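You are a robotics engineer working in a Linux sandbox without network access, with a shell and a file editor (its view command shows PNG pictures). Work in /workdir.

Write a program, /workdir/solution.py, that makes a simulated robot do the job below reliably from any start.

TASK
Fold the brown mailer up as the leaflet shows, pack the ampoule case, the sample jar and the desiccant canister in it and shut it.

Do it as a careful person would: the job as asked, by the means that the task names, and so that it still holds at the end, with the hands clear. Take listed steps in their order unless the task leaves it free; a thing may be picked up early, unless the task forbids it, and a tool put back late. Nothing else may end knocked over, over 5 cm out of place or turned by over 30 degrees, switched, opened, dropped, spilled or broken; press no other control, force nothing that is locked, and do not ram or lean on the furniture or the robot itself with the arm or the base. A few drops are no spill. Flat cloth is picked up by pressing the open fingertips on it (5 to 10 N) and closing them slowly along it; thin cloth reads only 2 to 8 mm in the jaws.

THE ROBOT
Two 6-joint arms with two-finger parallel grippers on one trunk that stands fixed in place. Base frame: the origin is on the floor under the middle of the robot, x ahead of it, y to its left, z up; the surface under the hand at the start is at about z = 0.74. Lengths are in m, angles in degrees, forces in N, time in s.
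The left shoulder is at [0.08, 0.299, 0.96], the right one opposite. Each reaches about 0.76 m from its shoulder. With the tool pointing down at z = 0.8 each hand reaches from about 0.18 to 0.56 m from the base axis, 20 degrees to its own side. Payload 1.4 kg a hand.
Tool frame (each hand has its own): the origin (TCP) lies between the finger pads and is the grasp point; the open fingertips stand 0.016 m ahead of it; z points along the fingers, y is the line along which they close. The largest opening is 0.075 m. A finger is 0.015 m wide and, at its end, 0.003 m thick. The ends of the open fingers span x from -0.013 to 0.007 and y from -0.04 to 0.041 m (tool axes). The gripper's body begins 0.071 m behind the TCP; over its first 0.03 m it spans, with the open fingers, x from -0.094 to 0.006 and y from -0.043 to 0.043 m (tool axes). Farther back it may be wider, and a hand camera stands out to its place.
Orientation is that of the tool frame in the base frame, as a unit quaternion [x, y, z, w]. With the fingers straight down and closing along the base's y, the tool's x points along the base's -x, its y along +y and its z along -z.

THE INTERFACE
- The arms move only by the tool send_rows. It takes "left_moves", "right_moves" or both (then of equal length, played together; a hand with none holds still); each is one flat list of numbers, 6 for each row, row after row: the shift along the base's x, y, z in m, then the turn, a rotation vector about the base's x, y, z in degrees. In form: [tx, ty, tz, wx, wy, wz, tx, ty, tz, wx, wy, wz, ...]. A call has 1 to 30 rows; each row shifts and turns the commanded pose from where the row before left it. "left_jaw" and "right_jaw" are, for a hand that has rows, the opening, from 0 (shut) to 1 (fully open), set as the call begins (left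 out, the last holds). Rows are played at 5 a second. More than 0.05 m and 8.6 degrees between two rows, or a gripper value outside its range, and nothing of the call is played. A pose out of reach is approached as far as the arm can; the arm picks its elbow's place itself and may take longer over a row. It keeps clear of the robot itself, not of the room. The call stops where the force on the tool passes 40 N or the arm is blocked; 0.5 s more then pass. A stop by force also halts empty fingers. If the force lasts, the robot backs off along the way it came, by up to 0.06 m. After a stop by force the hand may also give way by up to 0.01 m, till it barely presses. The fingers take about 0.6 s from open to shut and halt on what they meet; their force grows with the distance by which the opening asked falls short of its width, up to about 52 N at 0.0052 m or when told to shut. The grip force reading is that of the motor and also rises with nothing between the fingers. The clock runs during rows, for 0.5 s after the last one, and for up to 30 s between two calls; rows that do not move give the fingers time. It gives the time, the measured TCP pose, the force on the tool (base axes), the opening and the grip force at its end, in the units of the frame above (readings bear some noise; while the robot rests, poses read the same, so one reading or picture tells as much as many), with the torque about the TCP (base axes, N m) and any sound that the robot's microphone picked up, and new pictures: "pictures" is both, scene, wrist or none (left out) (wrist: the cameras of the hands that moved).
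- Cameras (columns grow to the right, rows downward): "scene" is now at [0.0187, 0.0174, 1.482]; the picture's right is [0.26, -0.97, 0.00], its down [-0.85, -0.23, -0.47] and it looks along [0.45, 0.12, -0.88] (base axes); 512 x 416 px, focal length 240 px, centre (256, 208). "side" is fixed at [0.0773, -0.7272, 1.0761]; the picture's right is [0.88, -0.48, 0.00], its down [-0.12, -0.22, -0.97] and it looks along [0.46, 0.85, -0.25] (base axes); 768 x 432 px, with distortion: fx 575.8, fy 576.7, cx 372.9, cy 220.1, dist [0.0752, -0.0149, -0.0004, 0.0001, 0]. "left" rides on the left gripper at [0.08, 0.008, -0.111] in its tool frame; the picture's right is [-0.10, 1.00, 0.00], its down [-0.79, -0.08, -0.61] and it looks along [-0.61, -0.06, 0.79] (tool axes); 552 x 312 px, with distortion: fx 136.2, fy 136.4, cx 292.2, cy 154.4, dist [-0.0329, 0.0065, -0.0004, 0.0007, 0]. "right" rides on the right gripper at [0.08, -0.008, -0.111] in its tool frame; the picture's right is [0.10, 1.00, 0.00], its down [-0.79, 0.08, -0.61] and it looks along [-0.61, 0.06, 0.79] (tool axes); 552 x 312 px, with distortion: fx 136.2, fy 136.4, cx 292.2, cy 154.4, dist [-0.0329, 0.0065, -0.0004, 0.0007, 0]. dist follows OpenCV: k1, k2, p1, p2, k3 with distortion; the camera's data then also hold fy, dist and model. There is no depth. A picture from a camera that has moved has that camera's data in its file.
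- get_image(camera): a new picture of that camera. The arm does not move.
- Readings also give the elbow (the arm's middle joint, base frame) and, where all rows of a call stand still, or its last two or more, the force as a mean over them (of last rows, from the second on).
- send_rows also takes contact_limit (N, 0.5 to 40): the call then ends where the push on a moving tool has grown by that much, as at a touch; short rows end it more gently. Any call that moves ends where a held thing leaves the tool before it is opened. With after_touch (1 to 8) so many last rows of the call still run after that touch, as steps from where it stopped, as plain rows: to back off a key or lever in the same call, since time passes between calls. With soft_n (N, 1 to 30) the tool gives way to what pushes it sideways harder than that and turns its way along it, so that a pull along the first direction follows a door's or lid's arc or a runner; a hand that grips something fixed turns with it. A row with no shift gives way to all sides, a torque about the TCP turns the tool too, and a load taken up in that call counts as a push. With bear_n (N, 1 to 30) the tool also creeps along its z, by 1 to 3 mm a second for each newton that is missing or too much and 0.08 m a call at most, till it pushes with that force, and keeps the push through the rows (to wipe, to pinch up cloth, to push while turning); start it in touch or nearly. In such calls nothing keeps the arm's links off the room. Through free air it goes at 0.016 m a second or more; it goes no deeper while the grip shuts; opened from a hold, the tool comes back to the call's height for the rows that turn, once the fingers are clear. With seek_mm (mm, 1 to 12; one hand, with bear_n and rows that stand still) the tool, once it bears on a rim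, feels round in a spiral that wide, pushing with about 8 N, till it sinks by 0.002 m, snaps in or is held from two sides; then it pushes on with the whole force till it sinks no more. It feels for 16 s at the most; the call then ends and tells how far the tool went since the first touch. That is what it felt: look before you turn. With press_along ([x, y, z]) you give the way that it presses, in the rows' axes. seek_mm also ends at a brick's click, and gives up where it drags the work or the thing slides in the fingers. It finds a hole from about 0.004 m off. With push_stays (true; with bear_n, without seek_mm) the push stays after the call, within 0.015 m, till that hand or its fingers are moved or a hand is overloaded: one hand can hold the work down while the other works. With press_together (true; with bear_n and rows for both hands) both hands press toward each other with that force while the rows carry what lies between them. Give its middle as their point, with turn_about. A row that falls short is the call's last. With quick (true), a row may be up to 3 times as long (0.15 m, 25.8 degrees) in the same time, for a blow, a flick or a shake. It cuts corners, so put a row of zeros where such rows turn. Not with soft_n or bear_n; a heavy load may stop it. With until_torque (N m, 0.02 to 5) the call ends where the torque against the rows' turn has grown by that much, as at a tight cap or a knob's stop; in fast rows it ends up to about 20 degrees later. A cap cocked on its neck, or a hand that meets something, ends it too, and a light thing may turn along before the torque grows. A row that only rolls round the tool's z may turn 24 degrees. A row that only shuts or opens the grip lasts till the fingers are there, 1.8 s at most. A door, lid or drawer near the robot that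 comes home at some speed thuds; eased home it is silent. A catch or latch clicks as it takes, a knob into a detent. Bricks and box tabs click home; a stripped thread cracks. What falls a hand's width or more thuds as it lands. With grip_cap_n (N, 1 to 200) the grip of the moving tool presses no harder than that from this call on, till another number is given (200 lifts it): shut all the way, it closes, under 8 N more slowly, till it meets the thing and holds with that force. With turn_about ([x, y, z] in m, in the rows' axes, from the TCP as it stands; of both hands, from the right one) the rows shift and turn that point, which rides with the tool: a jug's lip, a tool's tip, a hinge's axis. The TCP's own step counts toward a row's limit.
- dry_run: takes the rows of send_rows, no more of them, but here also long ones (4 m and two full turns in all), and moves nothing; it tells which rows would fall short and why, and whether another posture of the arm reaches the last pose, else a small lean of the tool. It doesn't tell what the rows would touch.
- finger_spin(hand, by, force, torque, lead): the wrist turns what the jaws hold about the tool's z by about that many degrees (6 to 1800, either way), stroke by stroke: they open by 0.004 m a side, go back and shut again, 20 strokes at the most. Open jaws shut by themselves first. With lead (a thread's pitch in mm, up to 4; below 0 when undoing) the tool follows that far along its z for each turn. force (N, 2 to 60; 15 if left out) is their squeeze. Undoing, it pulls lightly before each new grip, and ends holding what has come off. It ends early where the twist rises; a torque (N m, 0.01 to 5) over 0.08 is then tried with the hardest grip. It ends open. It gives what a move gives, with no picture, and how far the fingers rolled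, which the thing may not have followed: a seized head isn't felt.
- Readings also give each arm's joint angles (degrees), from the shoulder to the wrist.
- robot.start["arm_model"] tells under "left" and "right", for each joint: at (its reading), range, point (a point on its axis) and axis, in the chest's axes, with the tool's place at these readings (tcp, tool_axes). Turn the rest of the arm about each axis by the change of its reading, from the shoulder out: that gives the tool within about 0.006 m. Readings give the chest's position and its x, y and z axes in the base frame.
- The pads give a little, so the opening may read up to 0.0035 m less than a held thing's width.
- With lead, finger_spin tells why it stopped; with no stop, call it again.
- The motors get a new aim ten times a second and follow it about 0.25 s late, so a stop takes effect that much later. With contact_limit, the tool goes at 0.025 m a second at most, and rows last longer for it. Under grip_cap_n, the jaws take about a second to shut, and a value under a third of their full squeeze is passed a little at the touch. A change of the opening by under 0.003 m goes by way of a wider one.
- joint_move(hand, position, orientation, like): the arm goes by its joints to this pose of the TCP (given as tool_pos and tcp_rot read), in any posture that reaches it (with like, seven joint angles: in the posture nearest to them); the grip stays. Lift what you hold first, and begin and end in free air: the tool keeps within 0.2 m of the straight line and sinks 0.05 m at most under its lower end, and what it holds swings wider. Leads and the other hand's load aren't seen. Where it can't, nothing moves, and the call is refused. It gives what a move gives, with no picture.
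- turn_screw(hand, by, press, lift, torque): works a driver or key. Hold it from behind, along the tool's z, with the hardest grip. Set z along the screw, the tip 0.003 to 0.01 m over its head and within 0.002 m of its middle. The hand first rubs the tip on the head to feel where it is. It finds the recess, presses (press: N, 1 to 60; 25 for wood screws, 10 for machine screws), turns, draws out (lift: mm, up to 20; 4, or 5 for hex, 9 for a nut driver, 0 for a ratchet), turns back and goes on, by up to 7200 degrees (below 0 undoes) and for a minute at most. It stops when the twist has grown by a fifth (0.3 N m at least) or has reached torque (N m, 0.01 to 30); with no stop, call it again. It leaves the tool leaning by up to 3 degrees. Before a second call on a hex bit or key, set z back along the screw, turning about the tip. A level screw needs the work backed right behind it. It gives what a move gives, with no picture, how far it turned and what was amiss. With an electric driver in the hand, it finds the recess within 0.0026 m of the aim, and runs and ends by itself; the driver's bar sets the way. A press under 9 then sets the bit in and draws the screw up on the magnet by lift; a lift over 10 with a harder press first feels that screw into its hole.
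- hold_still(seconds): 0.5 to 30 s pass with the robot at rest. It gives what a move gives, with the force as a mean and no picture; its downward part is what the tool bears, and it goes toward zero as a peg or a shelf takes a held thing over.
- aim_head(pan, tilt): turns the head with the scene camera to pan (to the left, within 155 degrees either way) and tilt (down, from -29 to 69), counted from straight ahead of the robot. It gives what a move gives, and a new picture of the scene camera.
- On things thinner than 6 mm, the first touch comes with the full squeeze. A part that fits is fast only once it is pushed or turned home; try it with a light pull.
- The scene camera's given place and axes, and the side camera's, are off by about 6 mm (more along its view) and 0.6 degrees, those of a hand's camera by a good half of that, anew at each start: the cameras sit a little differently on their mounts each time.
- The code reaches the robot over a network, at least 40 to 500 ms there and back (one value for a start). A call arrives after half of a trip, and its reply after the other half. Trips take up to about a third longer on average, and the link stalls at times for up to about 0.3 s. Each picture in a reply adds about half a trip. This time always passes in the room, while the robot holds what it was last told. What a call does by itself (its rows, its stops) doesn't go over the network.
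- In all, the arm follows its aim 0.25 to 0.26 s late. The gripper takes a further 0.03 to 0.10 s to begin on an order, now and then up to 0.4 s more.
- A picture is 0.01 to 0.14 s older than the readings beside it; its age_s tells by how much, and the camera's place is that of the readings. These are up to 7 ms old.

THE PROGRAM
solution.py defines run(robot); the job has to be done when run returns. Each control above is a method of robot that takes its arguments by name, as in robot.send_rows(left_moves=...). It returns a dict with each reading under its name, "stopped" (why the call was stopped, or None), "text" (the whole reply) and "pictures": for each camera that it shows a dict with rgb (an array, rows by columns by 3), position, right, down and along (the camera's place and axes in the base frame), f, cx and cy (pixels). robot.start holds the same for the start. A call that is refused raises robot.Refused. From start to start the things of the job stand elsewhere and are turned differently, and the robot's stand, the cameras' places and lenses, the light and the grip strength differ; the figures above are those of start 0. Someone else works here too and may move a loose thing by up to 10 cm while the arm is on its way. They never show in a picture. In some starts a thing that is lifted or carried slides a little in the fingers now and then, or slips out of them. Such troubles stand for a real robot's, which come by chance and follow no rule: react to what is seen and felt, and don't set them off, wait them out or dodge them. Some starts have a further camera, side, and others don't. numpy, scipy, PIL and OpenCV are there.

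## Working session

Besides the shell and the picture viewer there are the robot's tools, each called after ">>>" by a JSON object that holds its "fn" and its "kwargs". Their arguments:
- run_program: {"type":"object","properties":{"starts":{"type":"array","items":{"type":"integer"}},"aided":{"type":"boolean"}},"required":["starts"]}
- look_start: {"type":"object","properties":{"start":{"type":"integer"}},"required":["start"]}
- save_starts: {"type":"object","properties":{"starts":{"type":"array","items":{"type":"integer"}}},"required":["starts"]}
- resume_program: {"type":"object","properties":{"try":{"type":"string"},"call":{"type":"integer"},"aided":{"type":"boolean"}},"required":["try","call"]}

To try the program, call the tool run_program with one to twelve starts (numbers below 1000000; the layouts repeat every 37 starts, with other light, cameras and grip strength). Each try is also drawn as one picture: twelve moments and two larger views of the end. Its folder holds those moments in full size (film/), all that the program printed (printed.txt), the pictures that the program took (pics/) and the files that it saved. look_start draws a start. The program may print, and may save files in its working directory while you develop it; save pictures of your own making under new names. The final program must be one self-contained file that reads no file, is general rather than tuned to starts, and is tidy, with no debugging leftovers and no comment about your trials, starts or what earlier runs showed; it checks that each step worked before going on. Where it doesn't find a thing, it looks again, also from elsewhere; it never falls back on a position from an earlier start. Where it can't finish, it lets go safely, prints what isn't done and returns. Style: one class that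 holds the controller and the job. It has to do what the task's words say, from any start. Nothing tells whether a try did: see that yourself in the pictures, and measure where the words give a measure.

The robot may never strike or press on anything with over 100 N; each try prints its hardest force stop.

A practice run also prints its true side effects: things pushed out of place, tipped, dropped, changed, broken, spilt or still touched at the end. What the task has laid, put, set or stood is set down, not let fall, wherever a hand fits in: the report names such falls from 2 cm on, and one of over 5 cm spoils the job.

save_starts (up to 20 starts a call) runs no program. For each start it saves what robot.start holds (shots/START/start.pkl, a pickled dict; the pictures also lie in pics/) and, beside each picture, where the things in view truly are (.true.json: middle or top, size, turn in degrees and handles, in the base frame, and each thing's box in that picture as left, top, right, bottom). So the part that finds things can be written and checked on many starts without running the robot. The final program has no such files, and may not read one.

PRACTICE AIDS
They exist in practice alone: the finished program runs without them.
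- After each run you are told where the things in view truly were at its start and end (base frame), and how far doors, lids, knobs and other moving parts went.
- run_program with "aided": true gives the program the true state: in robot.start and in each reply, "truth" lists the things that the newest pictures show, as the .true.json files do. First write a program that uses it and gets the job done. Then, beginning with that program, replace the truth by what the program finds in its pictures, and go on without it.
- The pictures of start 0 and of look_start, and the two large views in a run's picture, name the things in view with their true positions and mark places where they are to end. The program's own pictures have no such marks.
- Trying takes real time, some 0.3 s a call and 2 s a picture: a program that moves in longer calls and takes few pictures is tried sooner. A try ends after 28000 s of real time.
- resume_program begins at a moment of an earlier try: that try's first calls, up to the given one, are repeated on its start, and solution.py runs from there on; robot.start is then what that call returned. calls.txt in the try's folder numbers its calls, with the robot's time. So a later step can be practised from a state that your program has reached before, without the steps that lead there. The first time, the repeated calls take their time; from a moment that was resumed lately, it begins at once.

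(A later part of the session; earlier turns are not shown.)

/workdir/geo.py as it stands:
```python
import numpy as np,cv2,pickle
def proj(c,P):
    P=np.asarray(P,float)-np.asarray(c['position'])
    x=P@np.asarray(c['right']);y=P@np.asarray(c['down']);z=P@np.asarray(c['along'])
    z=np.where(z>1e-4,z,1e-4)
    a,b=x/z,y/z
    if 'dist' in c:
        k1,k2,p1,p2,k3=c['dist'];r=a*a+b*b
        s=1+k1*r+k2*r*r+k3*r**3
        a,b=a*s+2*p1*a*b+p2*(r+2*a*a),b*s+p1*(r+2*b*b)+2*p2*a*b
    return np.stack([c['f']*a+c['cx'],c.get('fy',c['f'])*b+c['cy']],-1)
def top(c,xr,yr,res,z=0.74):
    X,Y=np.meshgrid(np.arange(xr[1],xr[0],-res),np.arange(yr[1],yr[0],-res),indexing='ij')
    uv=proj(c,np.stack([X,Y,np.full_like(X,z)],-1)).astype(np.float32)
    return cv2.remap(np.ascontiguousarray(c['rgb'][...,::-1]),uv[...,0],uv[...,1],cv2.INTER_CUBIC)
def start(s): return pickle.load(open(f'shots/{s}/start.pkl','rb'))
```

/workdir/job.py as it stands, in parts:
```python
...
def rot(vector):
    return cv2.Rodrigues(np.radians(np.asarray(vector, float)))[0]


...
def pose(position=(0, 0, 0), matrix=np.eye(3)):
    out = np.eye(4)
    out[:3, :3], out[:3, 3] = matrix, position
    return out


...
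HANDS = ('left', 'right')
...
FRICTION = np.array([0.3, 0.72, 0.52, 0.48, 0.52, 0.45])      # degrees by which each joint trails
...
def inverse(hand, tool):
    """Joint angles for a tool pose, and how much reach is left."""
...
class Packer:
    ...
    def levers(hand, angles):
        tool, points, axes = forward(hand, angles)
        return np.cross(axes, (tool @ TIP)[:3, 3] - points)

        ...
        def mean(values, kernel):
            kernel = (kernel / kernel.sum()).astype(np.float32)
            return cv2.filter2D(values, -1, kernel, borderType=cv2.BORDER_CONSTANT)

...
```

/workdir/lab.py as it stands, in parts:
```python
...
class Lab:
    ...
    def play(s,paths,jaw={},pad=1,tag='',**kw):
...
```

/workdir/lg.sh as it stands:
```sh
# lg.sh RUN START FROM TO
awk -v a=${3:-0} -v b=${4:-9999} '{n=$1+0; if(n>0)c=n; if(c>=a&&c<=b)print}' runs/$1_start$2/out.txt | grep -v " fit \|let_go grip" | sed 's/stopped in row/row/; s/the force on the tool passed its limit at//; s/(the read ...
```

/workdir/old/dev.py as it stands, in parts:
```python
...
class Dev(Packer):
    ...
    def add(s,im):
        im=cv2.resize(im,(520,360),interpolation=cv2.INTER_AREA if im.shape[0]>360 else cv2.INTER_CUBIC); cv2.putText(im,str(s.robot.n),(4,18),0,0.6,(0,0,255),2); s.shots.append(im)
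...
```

```bash
cd /workdir; for s in 3 23 0; do echo "#### $s"; grep -n "== stage\|END" runs/066_start$s/out.txt | tr '\n' ';'; echo; n=$(grep "== stage 7" runs/066_start$s/out.txt | awk '{print $5}'); W=175 sh lg.sh 066 $s $((n+1)) 9999 | grep -v "stand_by\|/fly\|park" | head -75; done
```

```text
#### 3
1:== stage 0 call 0 t=0;20:== stage 1 call 7 t=27;46:== stage 2 call 30 t=96;79:== stage 3 call 60 t=170;125:== stage 4 call 111 t=313;133:== stage 5 call 119 t=342;276:== stage 6 call 279 t=704;317:== stage 7 call 316 t=788;345:== stage 8 call 341 t=863;378:END call 371 t=957 cpu=109 ;
318 crease_wings L -108,101,96 e-2,-2,-7 F1,1,1 g44 R 104,101,101 e-2,-2,-2 F1,-1,0 g45 
319 crease_wings L -104,94,107 e-2,-1,-3 F1,1,-1 g2 R 102,95,110 e0,0,0 F0,0,-1 g2 Lwin=24 Rwin=24 M=452,56,-90/0 cas=454,14,12,0/0 jar=470,94,15,-133/0 can=437,63,12,126/0
320 crease_wings L -96,88,116 e0,-1,-1 F1,2,-2 g2 R 71,86,120 e-3,-1,1 F1,-1,0 g2 Lwin=50 lid=-46 Rwin=108 M=453,57,-91/0 cas=455,15,12,-1/0 jar=471,95,15,-134/0 can=438,64,11
321 crease_wings L -72,86,119 e3,0,0 F-1,0,0 g2 R 97,91,118 e1,2,2 F1,-1,0 g2 Lwin=110 Rwin=50 M=454,57,-91/0 cas=456,15,12,0/0 jar=473,95,16,-134/0 can=440,64,12,125/0
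322 crease_wings L -98,90,117 e-3,2,-1 F1,0,0 g2 R 93,90,119 e-1,2,2 F2,-2,0 g2 Lwin=56 Rwin=55 M=456,57,-91/0 cas=457,15,12,0/0 jar=474,95,16,-134/0 can=441,64,12,125/0
323 crease_wings grip 30.0 30.3 cas=458,15,12,-1/0 jar=474,95,15,-134/0 can=441,64,11,125/0
324 crease_wings L -121,63,139 e-2,-1,-4 F0,0,0 g30 R 119,61,140 e-1,-3,-2 F1,-1,1 g30 
325 SEE 443,58,-91 err -13,1,0 Lwin=58(56) Rwin=58(55) lid=-43 s:323/357/384 l:205/225/389 r:188/232/394 1.6s 
-- the wings call 325 t=817 cpu=90
327 pinch_wings L -78,98,105 e-6,3,-5 F3,1,0 g47 R 73,96,109 e1,1,-1 F-1,0,-1 g47 Lwin=114 lid=-45 Rwin=118 M=460,59,-92/0 cas=461,18,12,-2/0 jar=479,97,16,-135/0 can=446,67,1
328 pinch_wings L -75,100,105 e-16,5,-4 F5,2,0 g29 R 71,102,107 e12,6,-2 F-3,0,0 g29 back=88 lid=-50 Rwin=123 M=463,59,-92/1 cas=464,17,13,-1/1 jar=481,97,16,-135/1 can=448,66
329 pinch_wings L -74,107,105 e-19,9,-2 F5,0,-1 g29 R 68,109,106 e13,11,-1 F-3,-1,0 g29 back=87 Lwin=116 lid=-49 Rwin=131 M=467,59,-92/2 cas=468,17,14,-2/2 jar=487,97,17,-135/
330 pinch_wings grip 0.2 8.5 back=89 Lwin=115 lid=-44 Rwin=172 M=471,58,-93/1 cas=470,17,13,-3/1 jar=490,96,16,-136/1 can=456,66,13,123/1
331 pinch_wings L -77,97,104 e-5,2,-6 F1,0,1 g47 R 72,92,105 e0,-3,-5 F0,0,-1 g47 Lwin=87 lid=-42 Rwin=147 M=458,35,-89/0 cas=460,-7,12,1/0 jar=473,73,15,-132/0 can=442,41,11,
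332 pinch_wings L -139,90,109 e-3,-1,-5 F1,1,1 g47 R 136,88,108 e-1,-3,-6 F1,0,-1 g47 Lwin=67 lid=-43 Rwin=99 M=458,35,-88/0 jar=473,73,15,-131/0 can=441,41,11,126/0
333 SEARCH 460,35,-90
333 SEE 445,36,-88 err -13,1,0 Lwin=68(67) Rwin=125(99) lid=-42 s:336/351/385 l:158/182/358 r:250/276/433 3.7s 
-- the wings call 333 t=839 cpu=94
335 pinch_wings L -73,96,108 e-1,2,-3 F2,1,0 g48 R 69,91,111 e-3,-3,0 F0,0,0 g47 Lwin=103 Rwin=135 M=464,28,-90/0 cas=465,-14,12,-1/0 jar=480,65,15,-133/0 can=448,34,11,124/0
336 pinch_wings L -67,100,109 e-8,5,-2 F3,1,0 g29 R 64,97,108 e6,2,-2 F-1,0,0 g30 Lwin=114 Rwin=149 M=467,31,-91/0 cas=466,-11,12,-2/0 jar=484,67,15,-134/0 can=451,37,11,123/0
337 pinch_wings L -63,101,107 e-8,3,-1 F3,1,0 g29 R 61,99,106 e6,2,-1 F-2,0,0 g30 Lwin=122 lid=-44 Rwin=154 M=468,31,-91/0 cas=467,-12,12,-2/0 jar=485,67,15,-134/0
338 pinch_wings grip 5.3 14.0 Lwin=172 lid=-42 Rwin=172 M=466,32,-93/2 cas=462,-9,16,-4/2 jar=483,69,17,-136/2 can=449,40,14,121/2
339 pinch_wings L -74,93,104 e-3,-1,-7 F0,0,0 g46 R 69,91,107 e-2,-3,-4 F1,0,-1 g47 Lwin=110 lid=-44 Rwin=132 M=467,33,-91/0 cas=464,-8,12,-3/0 jar=483,70,15,-134/0 can=449,41
340 pinch_wings L -140,92,114 e-3,1,-1 F2,2,1 g47 R 136,86,108 e-1,-4,-7 F1,-1,-1 g47 Lwin=98 Rwin=103
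341 SEE 455,34,-91 err -12,1,0 Lwin=109(98) Rwin=125(103) lid=-43 s:359/383/406 l:159/185/349 r:208/235/394 2.3s 
== stage 8 call 341 t=863
-- shutting the lid call 341 t=863 cpu=97
343 hold_rim/press L -89,-14,56 e1,-4,-7 F-1,-1,-27 
345 lower_lid R 54,162,127 e-4,-3,3 F2,-2,-1 
347 lower_lid R 59,-74,64 e1,-4,-7 F2,-1,1 back=90 Rwin=102 tuck=1 cas=464,-9,12,-3/0 jar=483,70,15,-134/0
348 lower_lid R 107,-6,177 e-1,-7,-7 F2,-1,1 lid=51 jar=483,70,15,-133/0
350 SEE 455,35,-90 err -12,2,1 lid=49(51) tuck=10(1) s:343/382/386 l:27/47/285 r:235/322/345 3.3s 
-- shutting the lid call 350 t=893 cpu=101
352 fold_tuck R 27,-50,141 e-1,-4,-3 F-2,4,-1 g50 
353 fold_tuck/pinch grip 2.3 tuck=7 M=466,32,-91/0 jar=482,70,16,-133/0 can=449,40,12,123/0
354 fold_tuck R 26,62,167 e-2,-4,6 F-2,4,-1 g2 back=83 lid=-8 tuck=98 M=468,33,-90/1 cas=466,-8,13,-2/1 jar=483,71,16,-132/1 can=450,40,12,124/1
355 fold_tuck R 24,9,174 e-4,-5,-1 F-1,4,-2 g2 lid=22 tuck=49 M=468,33,-90/0 cas=466,-8,13,-2/0 jar=483,70,16,-132/0 can=450,40,12,124/0
356 fold_tuck grip 50.2 lid=21 cas=466,-8,12,-2/0 jar=483,70,15,-132/0 can=450,40,11,124/0
357 fold_tuck R 25,-40,189 e-3,-3,-2 F-3,5,-2 g50 
359 SEE 457,34,-90 err -11,1,0 lid=14(21) tuck=60(49) s:382/412/418 l:23/44/323 r:267/319/402 3.4s 
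-- shutting the lid call 359 t=917 cpu=105
361 tuck_in R 12,-1,117 e2,-4,-5 F0,5,-3 g57 lid=46 tuck=104
362 tuck_in R 13,-7,108 e3,0,-7 F1,4,-2 g44 lid=51 tuck=112 cas=466,-9,12,-1/0
363 tuck_in grip 39.9 lid=49 tuck=116
364 tuck_in R 10,-28,76 e0,-3,-1 F-1,1,-4 g35 back=85 lid=77 M=468,32,-90/0
365 tuck_in R 11,-32,70 e1,-3,-5 F1,-2,-2 g45 lid=81 tuck=94
366 tuck_in R 10,-35,65 e0,1,-7 F2,-3,0 g46 front=87 lid=91 tuck=87
367 tuck_in R 9,-36,61 e-1,1,-7 F2,-3,-4 g46 lid=97 tuck=82
368 tuck_in/release R 9,-38,137 e-1,-1,0 F0,0,0 g46 back=86
369 check/release L -91,-10,93 e-1,0,-1 F0,0,-2 back=85 Lbe=89 Lfe=89 cas=466,-10,12,-1/0 jar=483,69,15,-132/0 can=450,39,11,124/0
370 SEE 457,32,-90 err -11,0,0 lid=94 tuck=80 s:326/372/372 l:254/315/394 r:240/345/392 3.2s 
!! The mailer is folded, packed and shut.
END call 371 t=957 cpu=109 
#### 23
1:== stage 0 call 0 t=0;19:== stage 1 call 6 t=21;57:== stage 2 call 40 t=110;72:== stage 3 call 53 t=148;115:== stage 4 call 104 t=287;122:== stage 5 call 112 t=319;317:== stage 6 call 330 t=841;389:== stage 7 call 398 t=984;407:== stage 8 call 415 t=1037;437:END call 445 t=1133 cpu=116 ;
400 crease_wings L -107,102,99 e-1,-1,-3 F0,0,1 g44 R 104,104,99 e-2,1,-3 F1,0,1 g44 
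401 crease_wings L -103,95,110 e-1,0,0 F0,0,-2 g2 R 102,97,110 e0,2,0 F0,0,-1 g2 Lwin=24 lid=-48 Rwin=23 M=460,-36,-91/0 cas=463,-72,12,0/0 jar=477,3,15,138/0 can=437,-27,12,-
402 crease_wings L -95,90,117 e1,0,2 F0,0,-1 g2 R 76,89,117 e1,3,-1 F0,-1,1 g2 Lwin=50 lid=-47 Rwin=109 M=460,-36,-92/0 cas=463,-72,12,-1/0 jar=479,2,16,137/0 can=438,-27,12,-
403 crease_wings L -73,87,121 e1,0,2 F0,-1,-1 g2 R 97,91,115 e1,2,-1 F0,-1,0 g2 Lwin=109 lid=-48 Rwin=50 M=459,-34,-91/0 cas=462,-70,12,0/0 jar=477,4,16,137/0 can=436,-25,12,-
404 crease_wings L -97,89,118 e-3,1,1 F1,0,0 g2 R 93,91,116 e-2,3,-1 F1,0,0 g2 back=89 Lwin=56 lid=-47 Rwin=55 M=461,-35,-91/0 cas=464,-71,12,0/0 jar=479,4,16,138/0 can=438,-2
405 crease_wings grip 30.5 30.0 back=90 cas=463,-71,12,0/0 jar=479,4,15,138/0 can=438,-26,11,-41/0
406 crease_wings L -121,65,140 e-2,1,-3 F0,0,0 g30 R 118,67,140 e-1,3,-2 F1,-1,1 g30 
407 SEE 459,-32,-91 err -2,3,0 Lwin=55(56) Rwin=52(55) lid=-49 s:339/378/385 l:205/217/389 r:169/180/384 2.0s 
-- the wings call 407 t=1014 cpu=102
409 pinch_wings L -79,101,100 e-7,3,-6 F3,0,0 g47 R 76,106,105 e4,8,-1 F-2,-1,-1 g47 Lwin=121 lid=-45 Rwin=121 M=469,-35,-91/0 cas=472,-70,12,1/0 jar=486,5,15,138/0 can=446,-2
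410 pinch_wings L -71,104,101 e-12,5,-4 F3,0,0 g29 R 69,109,106 e10,10,0 F-3,0,0 g29 Lwin=132 lid=-54 Rwin=126 M=469,-34,-91/0 cas=472,-69,12,1/0 jar=485,5,15,139/0 can=445,-2
411 pinch_wings L -66,106,99 e-11,5,-3 F3,0,0 g29 R 63,111,103 e9,9,0 F-2,-1,-1 g29 Lwin=141 Rwin=139 M=470,-34,-91/0 cas=472,-69,12,0/0 jar=486,6,16,139/0 can=446,-24,12,-40/
412 pinch_wings grip 11.2 10.9 Lwin=172 lid=-48 Rwin=172 M=470,-33,-91/0 can=446,-24,12,-41/0
413 pinch_wings L -72,97,101 e-1,-1,-5 F0,0,0 g47 R 70,99,102 e-2,1,-4 F1,-1,0 g47 back=89 Lwin=126 lid=-50 Rwin=124 can=446,-23,12,-41/0
414 pinch_wings L -139,95,104 e-3,0,-6 F1,0,1 g47 R 135,97,109 e-2,2,-1 F2,-3,-1 g47 back=90 Lwin=99 Rwin=99 jar=486,6,15,139/0 can=446,-23,11,-41/0
415 SEE 469,-30,-91 err -1,3,0 Lwin=124(99) Rwin=124(99) lid=-53 s:382/414/415 l:185/211/386 r:174/193/386 2.2s 
== stage 8 call 415 t=1037
-- shutting the lid call 415 t=1037 cpu=105
417 hold_rim/press L -90,-14,57 e0,-4,-7 F-1,-1,-25 
419 lower_lid R 55,168,106 e-3,-3,-2 F1,0,0 
421 lower_lid R 56,-70,65 e-2,1,-3 F2,-1,1 back=91 tuck=1
422 lower_lid R 107,0,184 e-1,3,1 F1,-1,0 back=90 lid=52 M=470,-34,-91/0
424 SEE 465,-29,-90 err -5,5,1 lid=51(52) tuck=3(1) s:332/368/390 l:59/107/257 r:232/262/350 3.2s 
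-- shutting the lid call 424 t=1068 cpu=109
426 fold_tuck R 27,-48,140 e-1,1,-3 F2,-4,3 g50 back=91
427 fold_tuck/pinch grip 2.0 lid=50 tuck=3 jar=486,6,16,139/0 can=446,-24,12,-41/0
428 fold_tuck R 27,64,162 e-1,1,1 F1,-2,0 g2 back=83 Lbe=91 Lfe=91 lid=-9 tuck=99 M=471,-34,-91/0 cas=473,-69,13,0/0 jar=486,6,16,140/0 can=446,-24,12,-40/0
429 fold_tuck R 25,10,171 e-3,0,-3 F2,-2,1 g2 lid=21 tuck=50 cas=473,-69,12,0/0
430 fold_tuck grip 50.0 lid=20 jar=486,6,15,140/0 can=446,-24,11,-40/0
431 fold_tuck R 26,-39,188 e-2,1,-1 F2,-3,1 g50 
433 SEE 468,-30,-90 err -2,4,1 lid=11(20) tuck=47(50) s:373/429/450 l:134/181/310 r:254/311/412 3.5s 
-- shutting the lid call 433 t=1093 cpu=113
435 tuck_in R 12,1,118 e2,0,-2 F-1,5,-4 g56 lid=49 tuck=103 cas=473,-69,12,0/0 can=446,-25,11,-40/0
436 tuck_in R 12,-5,109 e2,3,-4 F-1,5,-4 g44 lid=53 tuck=109 M=471,-34,-90/0 cas=473,-69,12,1/0
437 tuck_in grip 34.3 lid=51 tuck=116 cas=473,-70,12,1/0
438 tuck_in R 9,-27,74 e-1,2,0 F0,-2,-2 g32 back=85 lid=77 tuck=115
439 tuck_in R 11,-30,69 e1,-2,-7 F1,-2,0 g40 back=86 lid=81 tuck=95
440 tuck_in R 11,-33,64 e1,1,-8 F1,-2,0 g40 lid=92 tuck=87
441 tuck_in R 11,-33,61 e1,2,-5 F1,-2,-7 g40 lid=96 tuck=82
443 check/release L -93,-13,91 e-2,-4,-3 F0,0,-2 Lbe=90 Lfe=90 M=471,-35,-90/0 can=447,-25,11,-40/0
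444 SEE 470,-32,-90 err -1,3,0 lid=95 tuck=81 s:343/391/391 l:273/318/404 r:310/330/396 2.3s 
!! The mailer is folded, packed and shut.
END call 445 t=1133 cpu=116 
#### 0
1:== stage 0 call 0 t=0;19:== stage 1 call 6 t=20;33:== stage 2 call 18 t=62;60:== stage 3 call 41 t=131;103:== stage 4 call 89 t=260;110:== stage 5 call 97 t=289;248:== stage 6 call 252 t=621;295:== stage 7 call 289 t=700;321:== stage 8 call 314 t=772;404:END call 398 t=984 cpu=125 ;
291 crease_wings L -105,105,95 e1,1,-5 F-1,-2,-1 g44 R 104,101,103 e-2,-2,2 F1,0,0 g44 
292 crease_wings L -102,98,107 e0,3,-2 F0,-1,-1 g2 R 102,97,113 e0,1,4 F0,0,-2 g2 Lwin=24 lid=-48 Rwin=23 M=433,55,-94/0 cas=430,14,12,-4/0 jar=452,89,16,-47/0 can=411,65,12,8
293 crease_wings L -96,93,113 e0,3,-3 F-1,-2,0 g2 R 70,88,126 e-5,0,8 F1,0,0 g2 back=90 Lwin=51 Rwin=107 cas=430,14,12,-5/0 can=411,65,12,80/0
294 crease_wings L -75,87,114 e-1,-1,-4 F0,0,0 g2 R 98,89,120 e2,-1,4 F-2,2,-2 g2 Lwin=110 lid=-49 Rwin=50 M=430,53,-93/0 cas=427,13,12,-4/0 jar=448,88,16,-46/0 can=407,63,12,
295 crease_wings L -97,90,112 e-3,0,-4 F0,-1,1 g2 R 94,87,121 e-1,-2,5 F-1,2,-2 g2 back=89 Lwin=56 Rwin=54 M=431,54,-93/0 cas=428,14,12,-4/0 jar=449,89,16,-46/0 can=408,64,12,
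296 crease_wings grip 30.1 29.9 M=431,54,-94/0 jar=449,89,15,-46/0 can=408,64,11,81/0
297 crease_wings L -120,68,138 e-1,2,-5 F0,-1,1 g30 R 119,66,145 e0,0,3 F-1,1,-1 g30 
298 SEE 435,56,-93 err 4,2,1 Lwin=55(56) Rwin=60(54) lid=-47 s:309/341/377 l:198/203/420 r:170/195/349 2.5s 
-- the wings call 298 t=728 cpu=91
300 pinch_wings L -75,99,102 e-4,3,-6 F2,0,0 g47 R 75,97,108 e3,0,0 F-3,1,0 g47 Lwin=119 lid=-50 Rwin=117 cas=428,14,12,-5/0 jar=450,88,16,-47/0 can=408,64,12,80/0
301 pinch_wings L -74,105,102 e-15,8,-5 F4,-1,-1 g29 R 74,105,105 e15,8,-2 F-5,0,0 g29 back=90 Lwin=118 lid=-55 Rwin=118 M=433,54,-94/3 cas=430,14,14,-5/3 jar=452,88,17,-47/3 
302 pinch_wings L -75,109,100 e-20,9,-5 F5,-1,-1 g30 R 73,112,103 e19,12,-1 F-6,0,0 g29 back=84 Lwin=119 lid=-54 Rwin=119 M=434,54,-93/5 cas=432,13,17,-4/5 jar=454,88,19,-46/5
303 pinch_wings grip 0.0 0.0 Lwin=113 lid=-51 Rwin=112 M=439,55,-94/6 cas=436,15,17,-5/6 jar=458,89,19,-47/6 can=417,65,19,80/6
304 pinch_wings L -78,102,102 e-6,5,-6 F1,-2,0 g47 R 77,97,106 e5,1,-2 F-2,0,1 g47 back=89 Lwin=110 lid=-48 Rwin=122 M=434,49,-93/0 cas=429,9,12,-5/0 jar=452,84,15,-46/0 can=4
305 pinch_wings L -137,94,109 e0,1,-3 F0,0,1 g48 R 137,91,110 e1,-2,-2 F-1,1,1 g47 Lwin=69 lid=-46 Rwin=70 jar=451,84,15,-46/0 can=409,59,11,82/0
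306 SEE 439,51,-93 err 5,2,0 Lwin=69(69) Rwin=73(70) lid=-44 s:309/335/375 l:103/106/325 r:179/199/355 2.0s 
-- the wings call 306 t=750 cpu=94
308 pinch_wings L -72,98,106 e0,4,-4 F1,-1,-1 g48 R 71,96,111 e-1,2,1 F-1,0,0 g47 Lwin=118 lid=-47 Rwin=122 M=438,47,-93/0 cas=432,7,12,-6/0 jar=455,82,15,-46/0 can=413,57,11,
309 pinch_wings L -67,99,105 e-8,4,-5 F2,0,0 g29 R 69,101,109 e10,6,0 F-3,0,0 g29 back=90 Lwin=131 lid=-48 Rwin=132 M=439,48,-93/0 cas=434,7,12,-6/0 jar=456,83,15,-46/0
310 pinch_wings L -63,102,103 e-9,5,-4 F3,0,0 g30 R 64,103,108 e9,6,1 F-3,0,1 g29 Lwin=141 Rwin=141 M=442,49,-94/0 cas=435,8,12,-6/0 jar=458,84,15,-46/0 can=415,58,11,81/0
311 pinch_wings grip 12.0 10.7 Lwin=172 lid=-44 Rwin=172 M=443,51,-94/1 cas=435,10,13,-6/1 jar=459,86,17,-46/1 can=415,60,12,81/1
312 pinch_wings L -72,96,106 e0,2,-5 F-1,-1,0 g47 R 71,93,110 e0,-1,0 F0,0,1 g47 back=89 Lwin=124 lid=-47 Rwin=118 M=442,50,-93/0 cas=434,8,12,-6/0 jar=458,84,15,-46/0 can=414
313 pinch_wings L -138,94,112 e-2,4,-2 F0,-1,0 g47 R 137,86,113 e1,-4,0 F-1,1,1 g47 Lwin=99 Rwin=99
314 SEE 446,52,-93 err 4,2,0 Lwin=103(99) Rwin=125(99) lid=-45 s:339/368/404 l:158/169/377 r:173/195/364 2.2s 
== stage 8 call 314 t=772
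-- shutting the lid call 314 t=772 cpu=96
316 hold_rim/press L -90,-12,57 e0,-2,-6 F0,-1,-27 Rwin=98
318 lower_lid R 57,164,124 e-1,-1,2 F0,0,0 jar=457,84,15,-46/0
320 lower_lid R 60,-73,68 e2,-2,-1 F-1,1,-2 Lwin=98 tuck=1
321 lower_lid R 109,-4,183 e1,-2,0 F-1,1,0 lid=50
323 SEE 444,53,-93 err 2,3,0 lid=52(50) tuck=-2(1) s:335/369/380 l:80/140/274 r:186/229/305 3.3s 
-- shutting the lid call 323 t=800 cpu=101
325 fold_tuck R 27,-54,141 e-1,-5,-2 F-4,6,-4 g50 
326 fold_tuck/pinch grip 2.1 lid=53 tuck=-4
327 fold_tuck R 27,59,164 e-1,-4,3 F-2,3,0 g2 back=83 Lbe=91 Lfe=91 lid=-9 tuck=98 cas=435,8,12,-6/0 jar=458,84,15,-45/0 can=415,59,11,82/0
328 fold_tuck R 26,7,174 e-2,-4,-1 F-1,3,-1 g2 lid=20 tuck=51 M=443,50,-93/0
329 fold_tuck grip 50.6 lid=19 M=442,50,-93/0
330 fold_tuck R 27,-42,195 e-1,-2,5 F-2,4,-2 g51 can=415,58,11,82/0
332 SEE 447,52,-92 err 5,2,1 lid=10(19) tuck=47(51) s:374/398/409 l:132/166/318 r:225/306/399 2.9s 
-- shutting the lid call 332 t=824 cpu=104
334 tuck_in R 15,2,123 e5,1,3 F-2,5,-5 g57 lid=49 tuck=97
335 tuck_in R 15,-9,110 e5,0,-4 F-1,6,-4 g44 lid=56 tuck=103 M=443,49,-93/0 cas=436,7,12,-6/0
336 tuck_in grip 28.4 Lrim=82 lid=53 tuck=116 M=443,49,-92/0 cas=436,7,12,-5/0
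337 STOP tuck_in row 7 (right hand): the held thing left the tool
338 tuck_in L -84,-8,60 e6,2,-4 F-1,-1,-28 back=84 Lbe=90 Lfe=90 lid=84 tuck=63 M=444,47,-93/0 cas=437,4,12,-5/0 jar=460,82,15,-44/0 can=416,56,11,82/0
339 tuck_in R 9,-41,71 e-1,-11,-1 F-1,3,-4 lid=90 tuck=44
339 tuck_in R 9,-41,71 e-1,-11,-1 F-1,3,-4 
340 tuck_in R 7,-36,72 e-3,-10,-6 F1,1,-3 g34 Lbe=91 tuck=47 can=416,55,11,82/0
341 tuck_in R 8,-38,70 e-2,-7,-2 F0,1,-5 g34 tuck=46
342 tuck_in R 9,-37,69 e-1,-5,3 F0,0,-10 g34 lid=93 tuck=21
343 tuck_in/release R 9,-34,137 e-1,-2,0 F1,0,-1 g34 lid=58 tuck=42
344 check/release L -93,-17,83 e-2,-7,-11 F0,1,2 Lbe=90 tuck=43 M=444,47,-92/0
347 settle l 0,0,0 r 0,0,0 
350 SEE 451,49,-93 err 7,2,-1 lid=55 tuck=1(43) s:333/373/375 l:119/162/356 r:144/217/308 3.2s 
-- shutting the lid call 350 t=859 cpu=108
352 hold_rim/press L -89,-13,60 e1,-3,-4 F-1,-1,-27 
354 fold_tuck R 29,-56,132 e1,-3,-5 F0,0,0 g50 lid=55 tuck=59
355 fold_tuck/pinch grip 0.0 lid=43 tuck=65
!! Setback with shutting the lid: the fingers did not meet the card
356 let_go L -89,-10,66 e0,3,6 F1,1,-3 R 30,-56,130 e0,-1,-2 F1,-1,1 lid=45 M=446,46,-92/0 cas=438,3,12,-5/0 jar=460,81,15,-44/0 can=417,54,11,83/0
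359 let_go/release L -89,-15,104 e0,-2,-1 F0,0,0 R 55,-81,155 e-2,3,2 F3,-4,2 lid=46 tuck=56 M=446,45,-91/0 cas=439,2,12,-4/0 jar=461,81,15,-43/0 can=418,53,11,83/0
360 SEE 452,48,-92 err 6,3,-1 lid=39 tuck=66(56) s:380/420/422 l:188/221/345 r:180/237/319 3.2s 
-- shutting the lid call 360 t=885 cpu=112
362 hold_rim/press L -88,-13,61 e2,-3,-3 F-1,-1,-27 
364 tuck_in R 15,4,114 e5,5,-3 F0,3,-2 g56 Lbe=91 Lfe=91 Linn=94 Lrim=85 lid=68
365 tuck_in R 20,19,110 e10,26,-4 F0,0,0 g44 lid=63
366 tuck_in grip 0.2 lid=58 can=418,53,11,84/0
!! Setback with shutting the lid: the fingers slipped off the tuck
367 let_go L -86,-12,66 e0,2,5 F1,0,-3 R 21,17,109 e0,0,0 F0,0,0 jar=461,80,15,-43/0
371 SEE 452,47,-92 err 6,2,-1 lid=50 tuck=65(56) s:352/395/396 l:206/243/333 r:182/236/315 3.2s 
-- shutting the lid call 371 t=914 cpu=116
373 hold_rim/press L -90,-13,59 e0,-3,-4 F0,-1,-28 Lbe=91
375 tuck_in R 12,-9,103 e2,0,3 F0,5,-3 g56 Lfe=91 lid=75
376 tuck_in R 15,-7,108 e5,0,-7 F0,5,-2 g44 lid=71 M=450,45,-89/0 cas=445,1,12,-1/0 jar=463,81,15,-40/0 can=421,52,11,86/0
377 tuck_in grip 0.7 lid=58 M=450,45,-88/0 can=421,51,11,86/0
```

```bash
cd /workdir; W=190 sh lg.sh 069 0 0 9999 | grep -v "stand_by\|/fly\|park" | sed 's/cas=.*//; s/jar=.*//; s/can=.*//' | head -60; cat t24.py; cat mock.py
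```

```text
== stage 7 call 289 t=700
-- the wings call 289 t=700 cpu=0
291 crease_wings L -107,106,97 e-1,2,-4 F0,-1,0 g44 R 104,100,102 e-2,-4,2 F1,-1,0 g44 lid=-50 Rbe=90 M=435,92,-95/16 
292 crease_wings L -101,96,104 e1,1,-5 F-1,-1,0 R 101,96,109 e-1,0,0 F0,0,-1 lid=-48 M=433,92,-96/0 
293 crease_wings L -96,90,110 e1,-1,-5 F-1,-1,1 R 75,85,120 e0,-3,2 F0,1,-1 
294 crease_wings L -74,88,116 e0,1,-2 F0,-1,1 R 98,88,117 e2,-2,2 F-1,1,-1 
295 crease_wings L -97,89,111 e-2,-1,-5 F0,-1,0 R 94,87,116 e0,-3,0 F-1,1,0 
296 crease_wings grip 30.0 30.0 
297 crease_wings L -121,69,139 e-1,3,-4 F0,-1,1 g30 R 119,66,145 e0,0,2 F-1,2,-2 g30 front=90
298 SEARCH 450,95,-97
298 SEE 437,94,-96 err 4,2,0 Lwin=-3(-2) Rwin=-1(-1) lid=-49 s:314/336/379 l:164/179/354 r:122/140/335 3.4s 
-- the wings call 298 t=725 cpu=4
300 crease_wings L -104,105,93 e2,0,-7 F-1,-2,0 g44 R 108,101,101 e2,-3,1 F-1,0,0 g44 
301 crease_wings L -101,98,106 e1,2,-2 F0,-1,-1 g2 R 105,99,110 e3,2,2 F-1,0,-2 g2 Lwin=22 lid=-49 Rwin=25 M=437,93,-96/1 
302 crease_wings L -93,93,110 e3,2,-4 F-2,-2,2 g2 R 73,83,126 e-2,-6,8 F2,-1,-1 g2 Lwin=51 lid=-48 Rwin=105 M=433,95,-99/0 
303 crease_wings L -75,88,113 e-1,-1,-4 F0,-1,1 g2 R 99,92,117 e3,1,3 F-1,1,-1 g2 Lwin=108 lid=-46 Rwin=52 M=430,93,-95/3 
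304 crease_wings L -98,91,111 e-3,0,-5 F0,-1,0 g2 R 94,92,119 e0,1,3 F0,0,-1 g2 back=85 Lwin=55 Rwin=56 M=431,94,-95/4 
305 crease_wings grip 30.3 30.2 back=89 lid=-45 M=431,94,-95/0 
306 crease_wings L -121,69,139 e-2,2,-3 F0,0,-1 g30 R 119,65,141 e0,-2,-1 F0,0,0 g30 
307 SEE 435,96,-95 err 4,2,0 Lwin=55(55) Rwin=57(56) lid=-45 s:303/333/377 l:148/154/374 r:135/158/346 2.0s 
-- the wings call 307 t=755 cpu=7
309 pinch_wings L -51,95,102 e14,-6,-1 F1,0,0 g52 R 52,90,114 e-13,-11,11 F-2,1,0 g52 Lwin=87 lid=-42 Rwin=90 M=424,57,-99/0 
310 pinch_wings L -49,96,101 e8,-4,-3 F2,0,0 g32 R 51,93,111 e-6,-7,6 F-3,1,0 g40 Lwin=83 Rwin=91 M=424,60,-100/0 
311 pinch_wings grip 0.0 40.4 Lwin=59 lid=-43 Rwin=92 M=422,62,-99/0 
312 pinch_wings L -74,98,106 e-2,3,-4 F0,0,1 g47 R 71,93,109 e-1,-2,-1 F-1,1,1 g47 lid=-38 Rwin=61 M=404,58,-89/0 
313 pinch_wings L -139,93,111 e-2,1,-2 F1,1,0 g47 R 136,89,113 e0,-3,0 F0,1,1 g47 lid=-41 Rfe=90 Rwin=40 M=408,55,-92/0 
314 SEARCH 425,60,-94
314 SEE 414,58,-92 err 6,3,0 Lwin=60(59) Rwin=119(50) lid=-42(-41) s:263/291/398 l:176/193/369 r:131/152/331 2.7s 
-- the wings call 314 t=776 cpu=11
316 pinch_wings L -54,95,107 e11,-4,2 F1,-1,-1 g52 R 51,88,112 e-14,-11,7 F0,0,1 g52 Lwin=90 Rwin=85 M=406,23,-96/0 
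317 pinch_wings L -50,95,107 e7,-3,0 F1,-1,-1 g32 R 50,91,110 e-7,-7,3 F-2,0,0 g39 Lwin=95 Rwin=86 M=406,25,-97/0 
318 pinch_wings grip 0.2 39.0 Lwin=72 M=406,26,-97/0 
319 pinch_wings L -72,92,105 e0,-1,-6 F-1,-1,-1 g47 R 74,89,111 e2,-4,0 F-1,1,0 g47 Lwin=59 lid=-40 Rwin=67 M=394,16,-91/0 
320 pinch_wings L -138,87,111 e-2,-1,-4 F1,2,1 g47 R 135,84,114 e-2,-5,-1 F1,0,1 g47 lid=-41 Rwin=48 M=395,16,-92/0 
321 SEARCH 410,20,-93
321 SEE 400,18,-91 err 5,2,1 Lwin=60(59) Rwin=74(51) lid=-41(-41) s:299/328/377 l:144/151/375 r:119/143/328 3.4s 
-- the wings call 321 t=799 cpu=15
323 pinch_wings L -53,93,108 e12,-6,2 F0,-1,-1 g52 R 51,89,112 e-14,-10,6 F0,0,1 g52 Lwin=91 lid=-42 Rwin=85 M=391,-17,-95/0 
324 pinch_wings L -51,93,108 e6,-4,1 F2,0,-1 g32 R 51,95,111 e-6,-1,3 F-2,0,0 g36 Lwin=108 lid=-39 Rwin=76 tuck=0 M=395,-11,-94/0 
325 pinch_wings grip 0.0 35.4 Lwin=104 lid=-38 Rwin=75 M=395,-8,-95/1 
326 pinch_wings L -74,91,106 e-3,-1,-6 F1,1,0 g47 R 72,91,111 e1,-1,-1 F-1,1,1 g47 Lwin=61 lid=-39 Rwin=68 M=383,-25,-91/0 
327 pinch_wings L -139,89,114 e-2,1,-1 F1,0,0 g47 R 135,85,114 e-2,-3,-1 F1,0,0 g47 lid=-40 Rwin=49 M=384,-25,-91/0 
328 SEARCH 400,-30,-90
328 SEE 389,-22,-92 err 5,3,-1 Lwin=59(61) Rwin=73(51) lid=-40(-40) s:317/348/371 l:178/193/380 r:119/138/330 3.4s 
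!! Gave up: could not manage the wings. Not done: folding the wings, shutting the lid.
329 let_go L -214,8,126 e-2,2,-1 F0,-1,1 g47 R 135,10,132 e1,-3,0 F0,1,-1 g47 
END call 333 t=836 cpu=19 
from mock import *
for B in [(410,55,-90),(446,-35,-90),(470,-35,-90),(470,55,-90),(450,110,-90),(430,20,-96),(430,20,-84)]:
    P=Mock(); P.verbose=False; P.skip=2; startB(P,B)
    P.expect({'front':90,'back':90,'lid':-46,**{f'{h} {p}':a for h in HANDS for p,a in(('outer',90),('rim',82),('inner',98),('front ear',90),('back ear',90),('wing',55))}}); P.worst={}
    o=[]
    for f in(P.pinch_wings,P.lower_lid,P.fold_tuck,P.tuck_in,P.press_lid):
        P.worst={}; f(); o.append((f.__name__,{k:round(v[0]) for k,v in P.worst.items() if v[0]<(30 if k=='arms' else 6 if 'lim' in k else 12)}))
    print(B,[a for a in o if a[1]])
import sys,pickle,numpy as np,kin,job
from job import *
from geo import start
np.set_printoptions(precision=1,suppress=True,linewidth=200)
def short(n): w=n.split(); return n if len(w)==1 else w[0][0].upper()+(''.join(a[0] for a in w[1:]) if len(w)>2 else w[1][:3])
def clear(S,frames):
    o={}
    for k,(n,v) in enumerate(PANELS.items()):
        Q=apply(inv(frames[k]),S[:,:3]); P=np.array(v[3],float); E=np.roll(P,-1,0)-P
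        d=Q[:,None,:2]-P; t=np.clip((d*E).sum(2)/(E*E).sum(1),0,1); e=norm(d-t[...,None]*E,axis=2).min(1)
        e[panel_at(Q)==k]=0
        o[short(n)]=(np.hypot(e,Q[:,2]-1.5)-1.5-S[:,3]).min()
    return o
def body(h,tip,gap):
    M=tip@inv(TIP); M[:3,3]/=1e3; return kin.body(h,M,gap/1e3)
def caller():
    f=sys._getframe(2)
    while f.f_code.co_name in('go','both','hop','fly','move','<lambda>','press','release','bend','park','stand_by','look','grip','pinch') : f=f.f_back
    return '%s:%d'%(f.f_code.co_name,f.f_lineno)
class Rob:
    Refused=KeyError
    def __init__(s,st): s.start=st
    def __getattr__(s,n): return lambda **k:s.start
class Mock(Packer):
    t=0; check=False; verbose=True; skip=1
    def __init__(s,st=36):
        super().__init__(Rob(start(st))); s.worst={}; s.pts=[]; s.cm=dict(s.sent)
    def move(s,paths,step=35,jaws=(),rest=0,braced=False,**o):
        s.jaw.update(jaws); w={}; where=caller(); flying=sys._getframe(1).f_code.co_name=='fly'
        R={h:s.route(h,p,step) for h,p in paths.items()}; n=max(map(len,R.values())); s.t+=0.2*(n+rest)+0.8
        def lo(k,v): w[k]=min(w.get(k,1e9),v)
        for i in list(range(0,n-1,s.skip))+[n-1]:
            for h in R: s.aim[h]=R[h][min(i,len(R[h])-1)]
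            B={h:body(h,s.aim[h][0],s.jaw[h]) for h in HANDS}; lo('arms',kin.dist(B['left'][0],B['right'][0])*1e3)
            for h in R:
                s.cm[h]=s.command(h,*s.aim[h])
                if braced: b=OTHER[h]; s.cm[b]=s.command(b,s.aim[b][0],s.aim[b][1]-s.aim[h][1]*(.5,.5,0))
            C={h:body(h,s.cm[h]@TIP,s.jaw[h])[0] for h in HANDS}; lo('cmd',kin.dist(C['left'],C['right'])*1e3)
            for h in R:
                S,q,m=B[h]; qc=s.angles[h]; lo(h[0]+'reach',min(m*1e3,inverse(h,forward(h,qc)[0])[1])); lo(h[0]+'lim',np.minimum(qc-LOWEST,HIGHEST-qc).min()); lo(h[0]+'plate',min(kin.plate(S),kin.plate(C[h]))*1e3)
                S=S*1e3; far=norm(S[:,:3]-s.aim[h][0][:3,3],axis=1)>75; lo(h[0]+'table',(S[far,2]-S[far,3]-740).min()); s.pts.append(S[:-7])
                if s.check and (flying or s.check=="all"):
                    for k,v in clear(S,panel_frames(s.box(),s.x[CREASES])).items():
                        if v<6: lo(h[0]+':'+k,v)
        for k,v in w.items(): s.worst[k]=min(s.worst.get(k,(1e9,)),(v,where))
        t=' '.join('%s=%.0f'%kv for kv in w.items() if kv[1]<(30 if kv[0]=='arms' else 6 if 'lim' in kv[0] else 12))
        if t and s.verbose: print(where,t)
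    def grip(s,hands,gap,rows=3,**o): s.jaw.update(dict.fromkeys(hands,gap)); s.t+=.2*rows+.8; s.clicks+=o.get('grip_cap_n')==9
    def pinch(s,hands): s.grip(hands,0)
    def gap(s,h): return 38
    def wait(s,t): s.t+=t
    def inspect(s,*a,**k): s.t+=3
    def felt(s,h,n,a): return a+12*(a==147)
    def lock_side(s,h): super().lock_side(h); s.locked.add(h)
    def effort(s,h): return s.aim[h][1]@s.box()[:3,:3]
    def tip(s,h): return s.aim[h][0] if h in s.aim else Packer.tip(s,h)
def phaseA(P,A): P.x[BOX]=A; P.park(HANDS); P.stand_by(); P.raise_walls()
def startB(P,B):
    P.x[BOX]=B; P.expect({'front':94,'back':91,'lid':-46,**{f'{h} {w} ear':-44 for h in HANDS for w in('front','back')}}); P.park(HANDS); P.stand_by(); P.worst={}
def phaseB(P,B): P.straight=np.array(B,float); P.close_sides(); P.fold_wings(); P.shut_lid()
if __name__=='__main__':
    P=Mock(); P.check=True; B=(405,70,-90)
    phaseA(P,(410,98,180)); print(P.t); P.straight=np.array(B,float); P.straighten(); print(P.t); phaseB(P,B); print(P.t)
```

```bash
cd /workdir; cat > t25.py <<'EOF'
from dev import *
# free-air tracking: sent - read per joint vs. direction of last motion
def series(run):
    log=pickle.load(open(f'runs/{run}/log.pkl','rb')); st=pickle.load(open(f'runs/{run}/st0.pkl','rb'))
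    sent=dict(st['sent']); out={h:[] for h in HANDS}; play={h:np.zeros(6) for h in HANDS}; q={h:inverse(h,sent[h])[0] for h in HANDS}
    free=set()
    for l in open(f'runs/{run}/out.txt'):
        w=l.split()
        if w and w[0].isdigit() and len(w)>1 and w[1].endswith('/fly'): free.add(int(w[0]))
    for n,name,k,r in log:
        rd={h:pose(1000*np.array(r[h+'_tool_pos']),Rotation.from_quat(r[h+'_tcp_rot']).as_matrix()) for h in HANDS if h+'_tool_pos' in r}
        if name=='send_rows':
            for h in HANDS:
                m=np.array(k.get(h+'_moves',[])).reshape(-1,6); vel=np.zeros(6)
                for row in m:
                    sent[h]=pose(sent[h][:3,3]+1000*row[:3],rot(row[3:])@sent[h][:3,:3]); qq=inverse(h,sent[h])[0]
                    play[h]=np.clip(play[h]+qq-q[h],-FRICTION*1.0,FRICTION*1.0); vel=qq-q[h]; q[h]=qq
                if len(m) and not r['stopped'] and abs(m[:,:3].sum(0)).max()>.06:
                    d=q[h]-inverse(h,rd[h])[0]
                    if abs(d).max()<2.5: out[h].append((n,d,play[h]/FRICTION,q[h],vel))
        if r.get('stopped') or name=='joint_move':
            for h in (HANDS if r.get('stopped') else [k['hand']]): sent[h]=rd[h]; q[h]=inverse(h,rd[h])[0]; play[h]=np.zeros(6)
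    return out
if __name__=='__main__':
  np.set_printoptions(precision=2,suppress=True,linewidth=220)
  for s in (3,23,0,12,16,32):
    o=series(f'066_start{s}')
    for h in HANDS:
        d=np.array([a[1] for a in o[h]]); p=np.array([a[2] for a in o[h]]); res=[]
        for j in range(6):
            A=np.c_[np.ones(len(d)),p[:,j]]; w=np.ones(len(d))
            for _ in range(5):
                c=np.linalg.lstsq(A*w[:,None],d[:,j]*w,rcond=None)[0]; e=d[:,j]-A@c; w=1/np.sqrt(1+(e/0.2)**2)
            res.append((c[0],c[1],1.48*np.median(abs(e)),1.48*np.median(abs(d[:,j]-p[:,j]*FRICTION[j]))))
        res=np.array(res); print(s,h[0],len(d),'bias',res[:,0],'fr',res[:,1],'res',res[:,2],'now',res[:,3])
EOF
python t25.py
```

```text
3 l 86 bias [ 0.07 -0.28 -0.06  0.06 -0.07  0.04] fr [0.23 0.69 0.44 0.47 0.51 0.42] res [0.19 0.35 0.4  0.35 0.19 0.22] now [0.2  0.47 0.38 0.42 0.23 0.23]
3 r 94 bias [-0.14  0.12 -0.39  0.12 -0.07 -0.31] fr [0.29 0.78 0.61 0.43 0.39 0.42] res [0.16 0.23 0.42 0.43 0.18 0.29] now [0.25 0.27 0.65 0.43 0.27 0.48]
23 l 88 bias [ 0.12  0.13 -0.47  0.19  0.09  0.11] fr [0.19 0.81 0.55 0.38 0.36 0.39] res [0.15 0.27 0.42 0.37 0.26 0.24] now [0.24 0.3  0.72 0.48 0.34 0.27]
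23 r 95 bias [-0.09  0.02 -0.01 -0.1  -0.09 -0.04] fr [0.26 0.76 0.5  0.35 0.47 0.32] res [0.17 0.29 0.47 0.4  0.3  0.2 ] now [0.19 0.31 0.47 0.47 0.33 0.29]
0 l 85 bias [ 0.03 -0.22  0.07  0.05 -0.01  0.08] fr [0.19 0.6  0.48 0.49 0.4  0.33] res [0.23 0.3  0.32 0.39 0.23 0.23] now [0.28 0.45 0.34 0.41 0.24 0.26]
0 r 100 bias [-0.01  0.18 -0.16 -0.2  -0.08 -0.1 ] fr [0.27 0.78 0.38 0.37 0.46 0.48] res [0.17 0.42 0.42 0.5  0.21 0.29] now [0.18 0.48 0.54 0.56 0.22 0.28]
12 l 51 bias [ 0.08 -0.08 -0.09  0.04 -0.07 -0.  ] fr [0.19 0.81 0.57 0.48 0.34 0.4 ] res [0.15 0.36 0.54 0.26 0.23 0.25] now [0.17 0.36 0.47 0.27 0.29 0.24]
12 r 70 bias [-0.07 -0.25  0.12 -0.13 -0.07 -0.08] fr [0.33 0.67 0.5  0.42 0.46 0.41] res [0.16 0.4  0.4  0.34 0.23 0.21] now [0.19 0.45 0.38 0.41 0.23 0.28]
16 l 5 bias [ 0.07  0.26 -0.07 -0.23 -0.14 -0.06] fr [0.16 0.68 0.83 0.71 0.6  0.44] res [0.2  0.09 0.32 0.24 0.1  0.01] now [0.26 0.44 0.59 0.28 0.22 0.11]
16 r 8 bias [-0.01  0.04 -0.22  0.01 -0.1  -0.1 ] fr [0.19 0.65 0.37 0.45 0.46 0.39] res [0.09 0.12 0.22 0.34 0.09 0.09] now [0.2  0.17 0.3  0.33 0.18 0.27]
32 l 29 bias [-0.02  0.18 -0.18 -0.   -0.02  0.07] fr [0.16 0.75 0.39 0.27 0.45 0.37] res [0.14 0.22 0.17 0.18 0.18 0.14] now [0.21 0.28 0.33 0.34 0.2  0.21]
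32 r 48 bias [ 0.13 -0.03 -0.22 -0.08 -0.05  0.02] fr [0.29 0.85 0.54 0.38 0.43 0.31] res [0.17 0.29 0.38 0.35 0.26 0.21] now [0.25 0.36 0.45 0.4  0.24 0.26]
```

```bash
cd /workdir; cat > t26.py <<'EOF'
from t25 import *
np.set_printoptions(precision=2,suppress=True,linewidth=220)
S={(s,h):series(f'066_start{s}')[h] for s in (3,23,0,12) for h in HANDS}
def cart(h,q,e): return np.radians(e)@Packer.levers(h,q)
for al in (0,0.05,0.1,0.2,0.35,0.5):
    E=[]
    for (s,h),o in S.items():
        b=np.zeros(6)
        for n,d,p,q,v in o:
            e=d-p*FRICTION-b; E.append(cart(h,q,e)); b+=al*np.clip(e,-1,1)
    E=np.array(E); print(al,np.sqrt((E**2).mean(0)),np.percentile(abs(E),90,axis=0),E.mean(0))
# regression on extra features
X=[];Y=[]
for (s,h),o in S.items():
    for n,d,p,q,v in o: X.append((p,v,q)); Y.append(d)
X=np.array(X);Y=np.array(Y)
for j in range(6):
    for name,A in (('p',np.c_[np.ones(len(Y)),X[:,0,j]]),('p,v',np.c_[np.ones(len(Y)),X[:,0,j],np.clip(X[:,1,j],-4,4),np.sign(X[:,1,j])]),('all',np.c_[np.ones(len(Y)),X[:,0,j],np.clip(X[:,1],-4,4),X[:,2,1:4]/50])):
        c=np.linalg.lstsq(A,Y[:,j],rcond=None)[0]; print(j,name,'%.2f'%(Y[:,j]-A@c).std(),c)
EOF
python t26.py
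```

```text
0 [2.68 2.31 2.6 ] [3.3  2.79 3.75] [ 0.51 -0.31  0.78]
0.05 [2.55 2.2  2.36] [3.02 2.73 3.3 ] [ 0.1  -0.17  0.22]
0.1 [2.55 2.2  2.34] [2.94 2.7  3.23] [ 0.01 -0.1   0.12]
0.2 [2.58 2.24 2.37] [2.95 3.03 3.37] [-0.03 -0.04  0.08]
0.35 [2.64 2.33 2.46] [3.03 3.25 3.51] [-0.06 -0.    0.06]
0.5 [2.71 2.43 2.57] [3.22 3.41 3.71] [-0.08  0.02  0.05]
0 p 0.27 [0.03 0.28]
0 p,v 0.27 [ 0.03  0.26  0.05 -0.02]
0 all 0.25 [-0.11  0.24  0.02 -0.04 -0.04 -0.03  0.02  0.01  0.12  0.07 -0.08]
1 p 0.41 [-0.02  0.74]
1 p,v 0.41 [-0.02  0.76 -0.   -0.02]
1 all 0.40 [ 1.01  0.75 -0.06 -0.   -0.   -0.01  0.02  0.01 -0.27 -0.37 -0.22]
2 p 0.52 [-0.12  0.5 ]
2 p,v 0.52 [-0.12  0.52  0.02 -0.05]
2 all 0.52 [-1.14  0.47  0.03 -0.01  0.   -0.01 -0.03  0.    0.22  0.38  0.24]
3 p 0.54 [-0.01  0.44]
3 p,v 0.54 [-0.01  0.31 -0.06  0.32]
3 all 0.53 [ 0.44  0.36 -0.05  0.06  0.09  0.1   0.03  0.02 -0.15 -0.19 -0.01]
4 p 0.38 [-0.07  0.36]
4 p,v 0.37 [-0.07  0.39  0.06 -0.1 ]
4 all 0.36 [ 0.2   0.36  0.   -0.    0.07  0.07  0.01  0.01 -0.03 -0.11 -0.04]
5 p 0.32 [-0.02  0.42]
5 p,v 0.32 [-0.01  0.4   0.03 -0.04]
5 all 0.32 [-0.19  0.38 -0.02 -0.02 -0.02 -0.02  0.02  0.02  0.09  0.08 -0.03]
```

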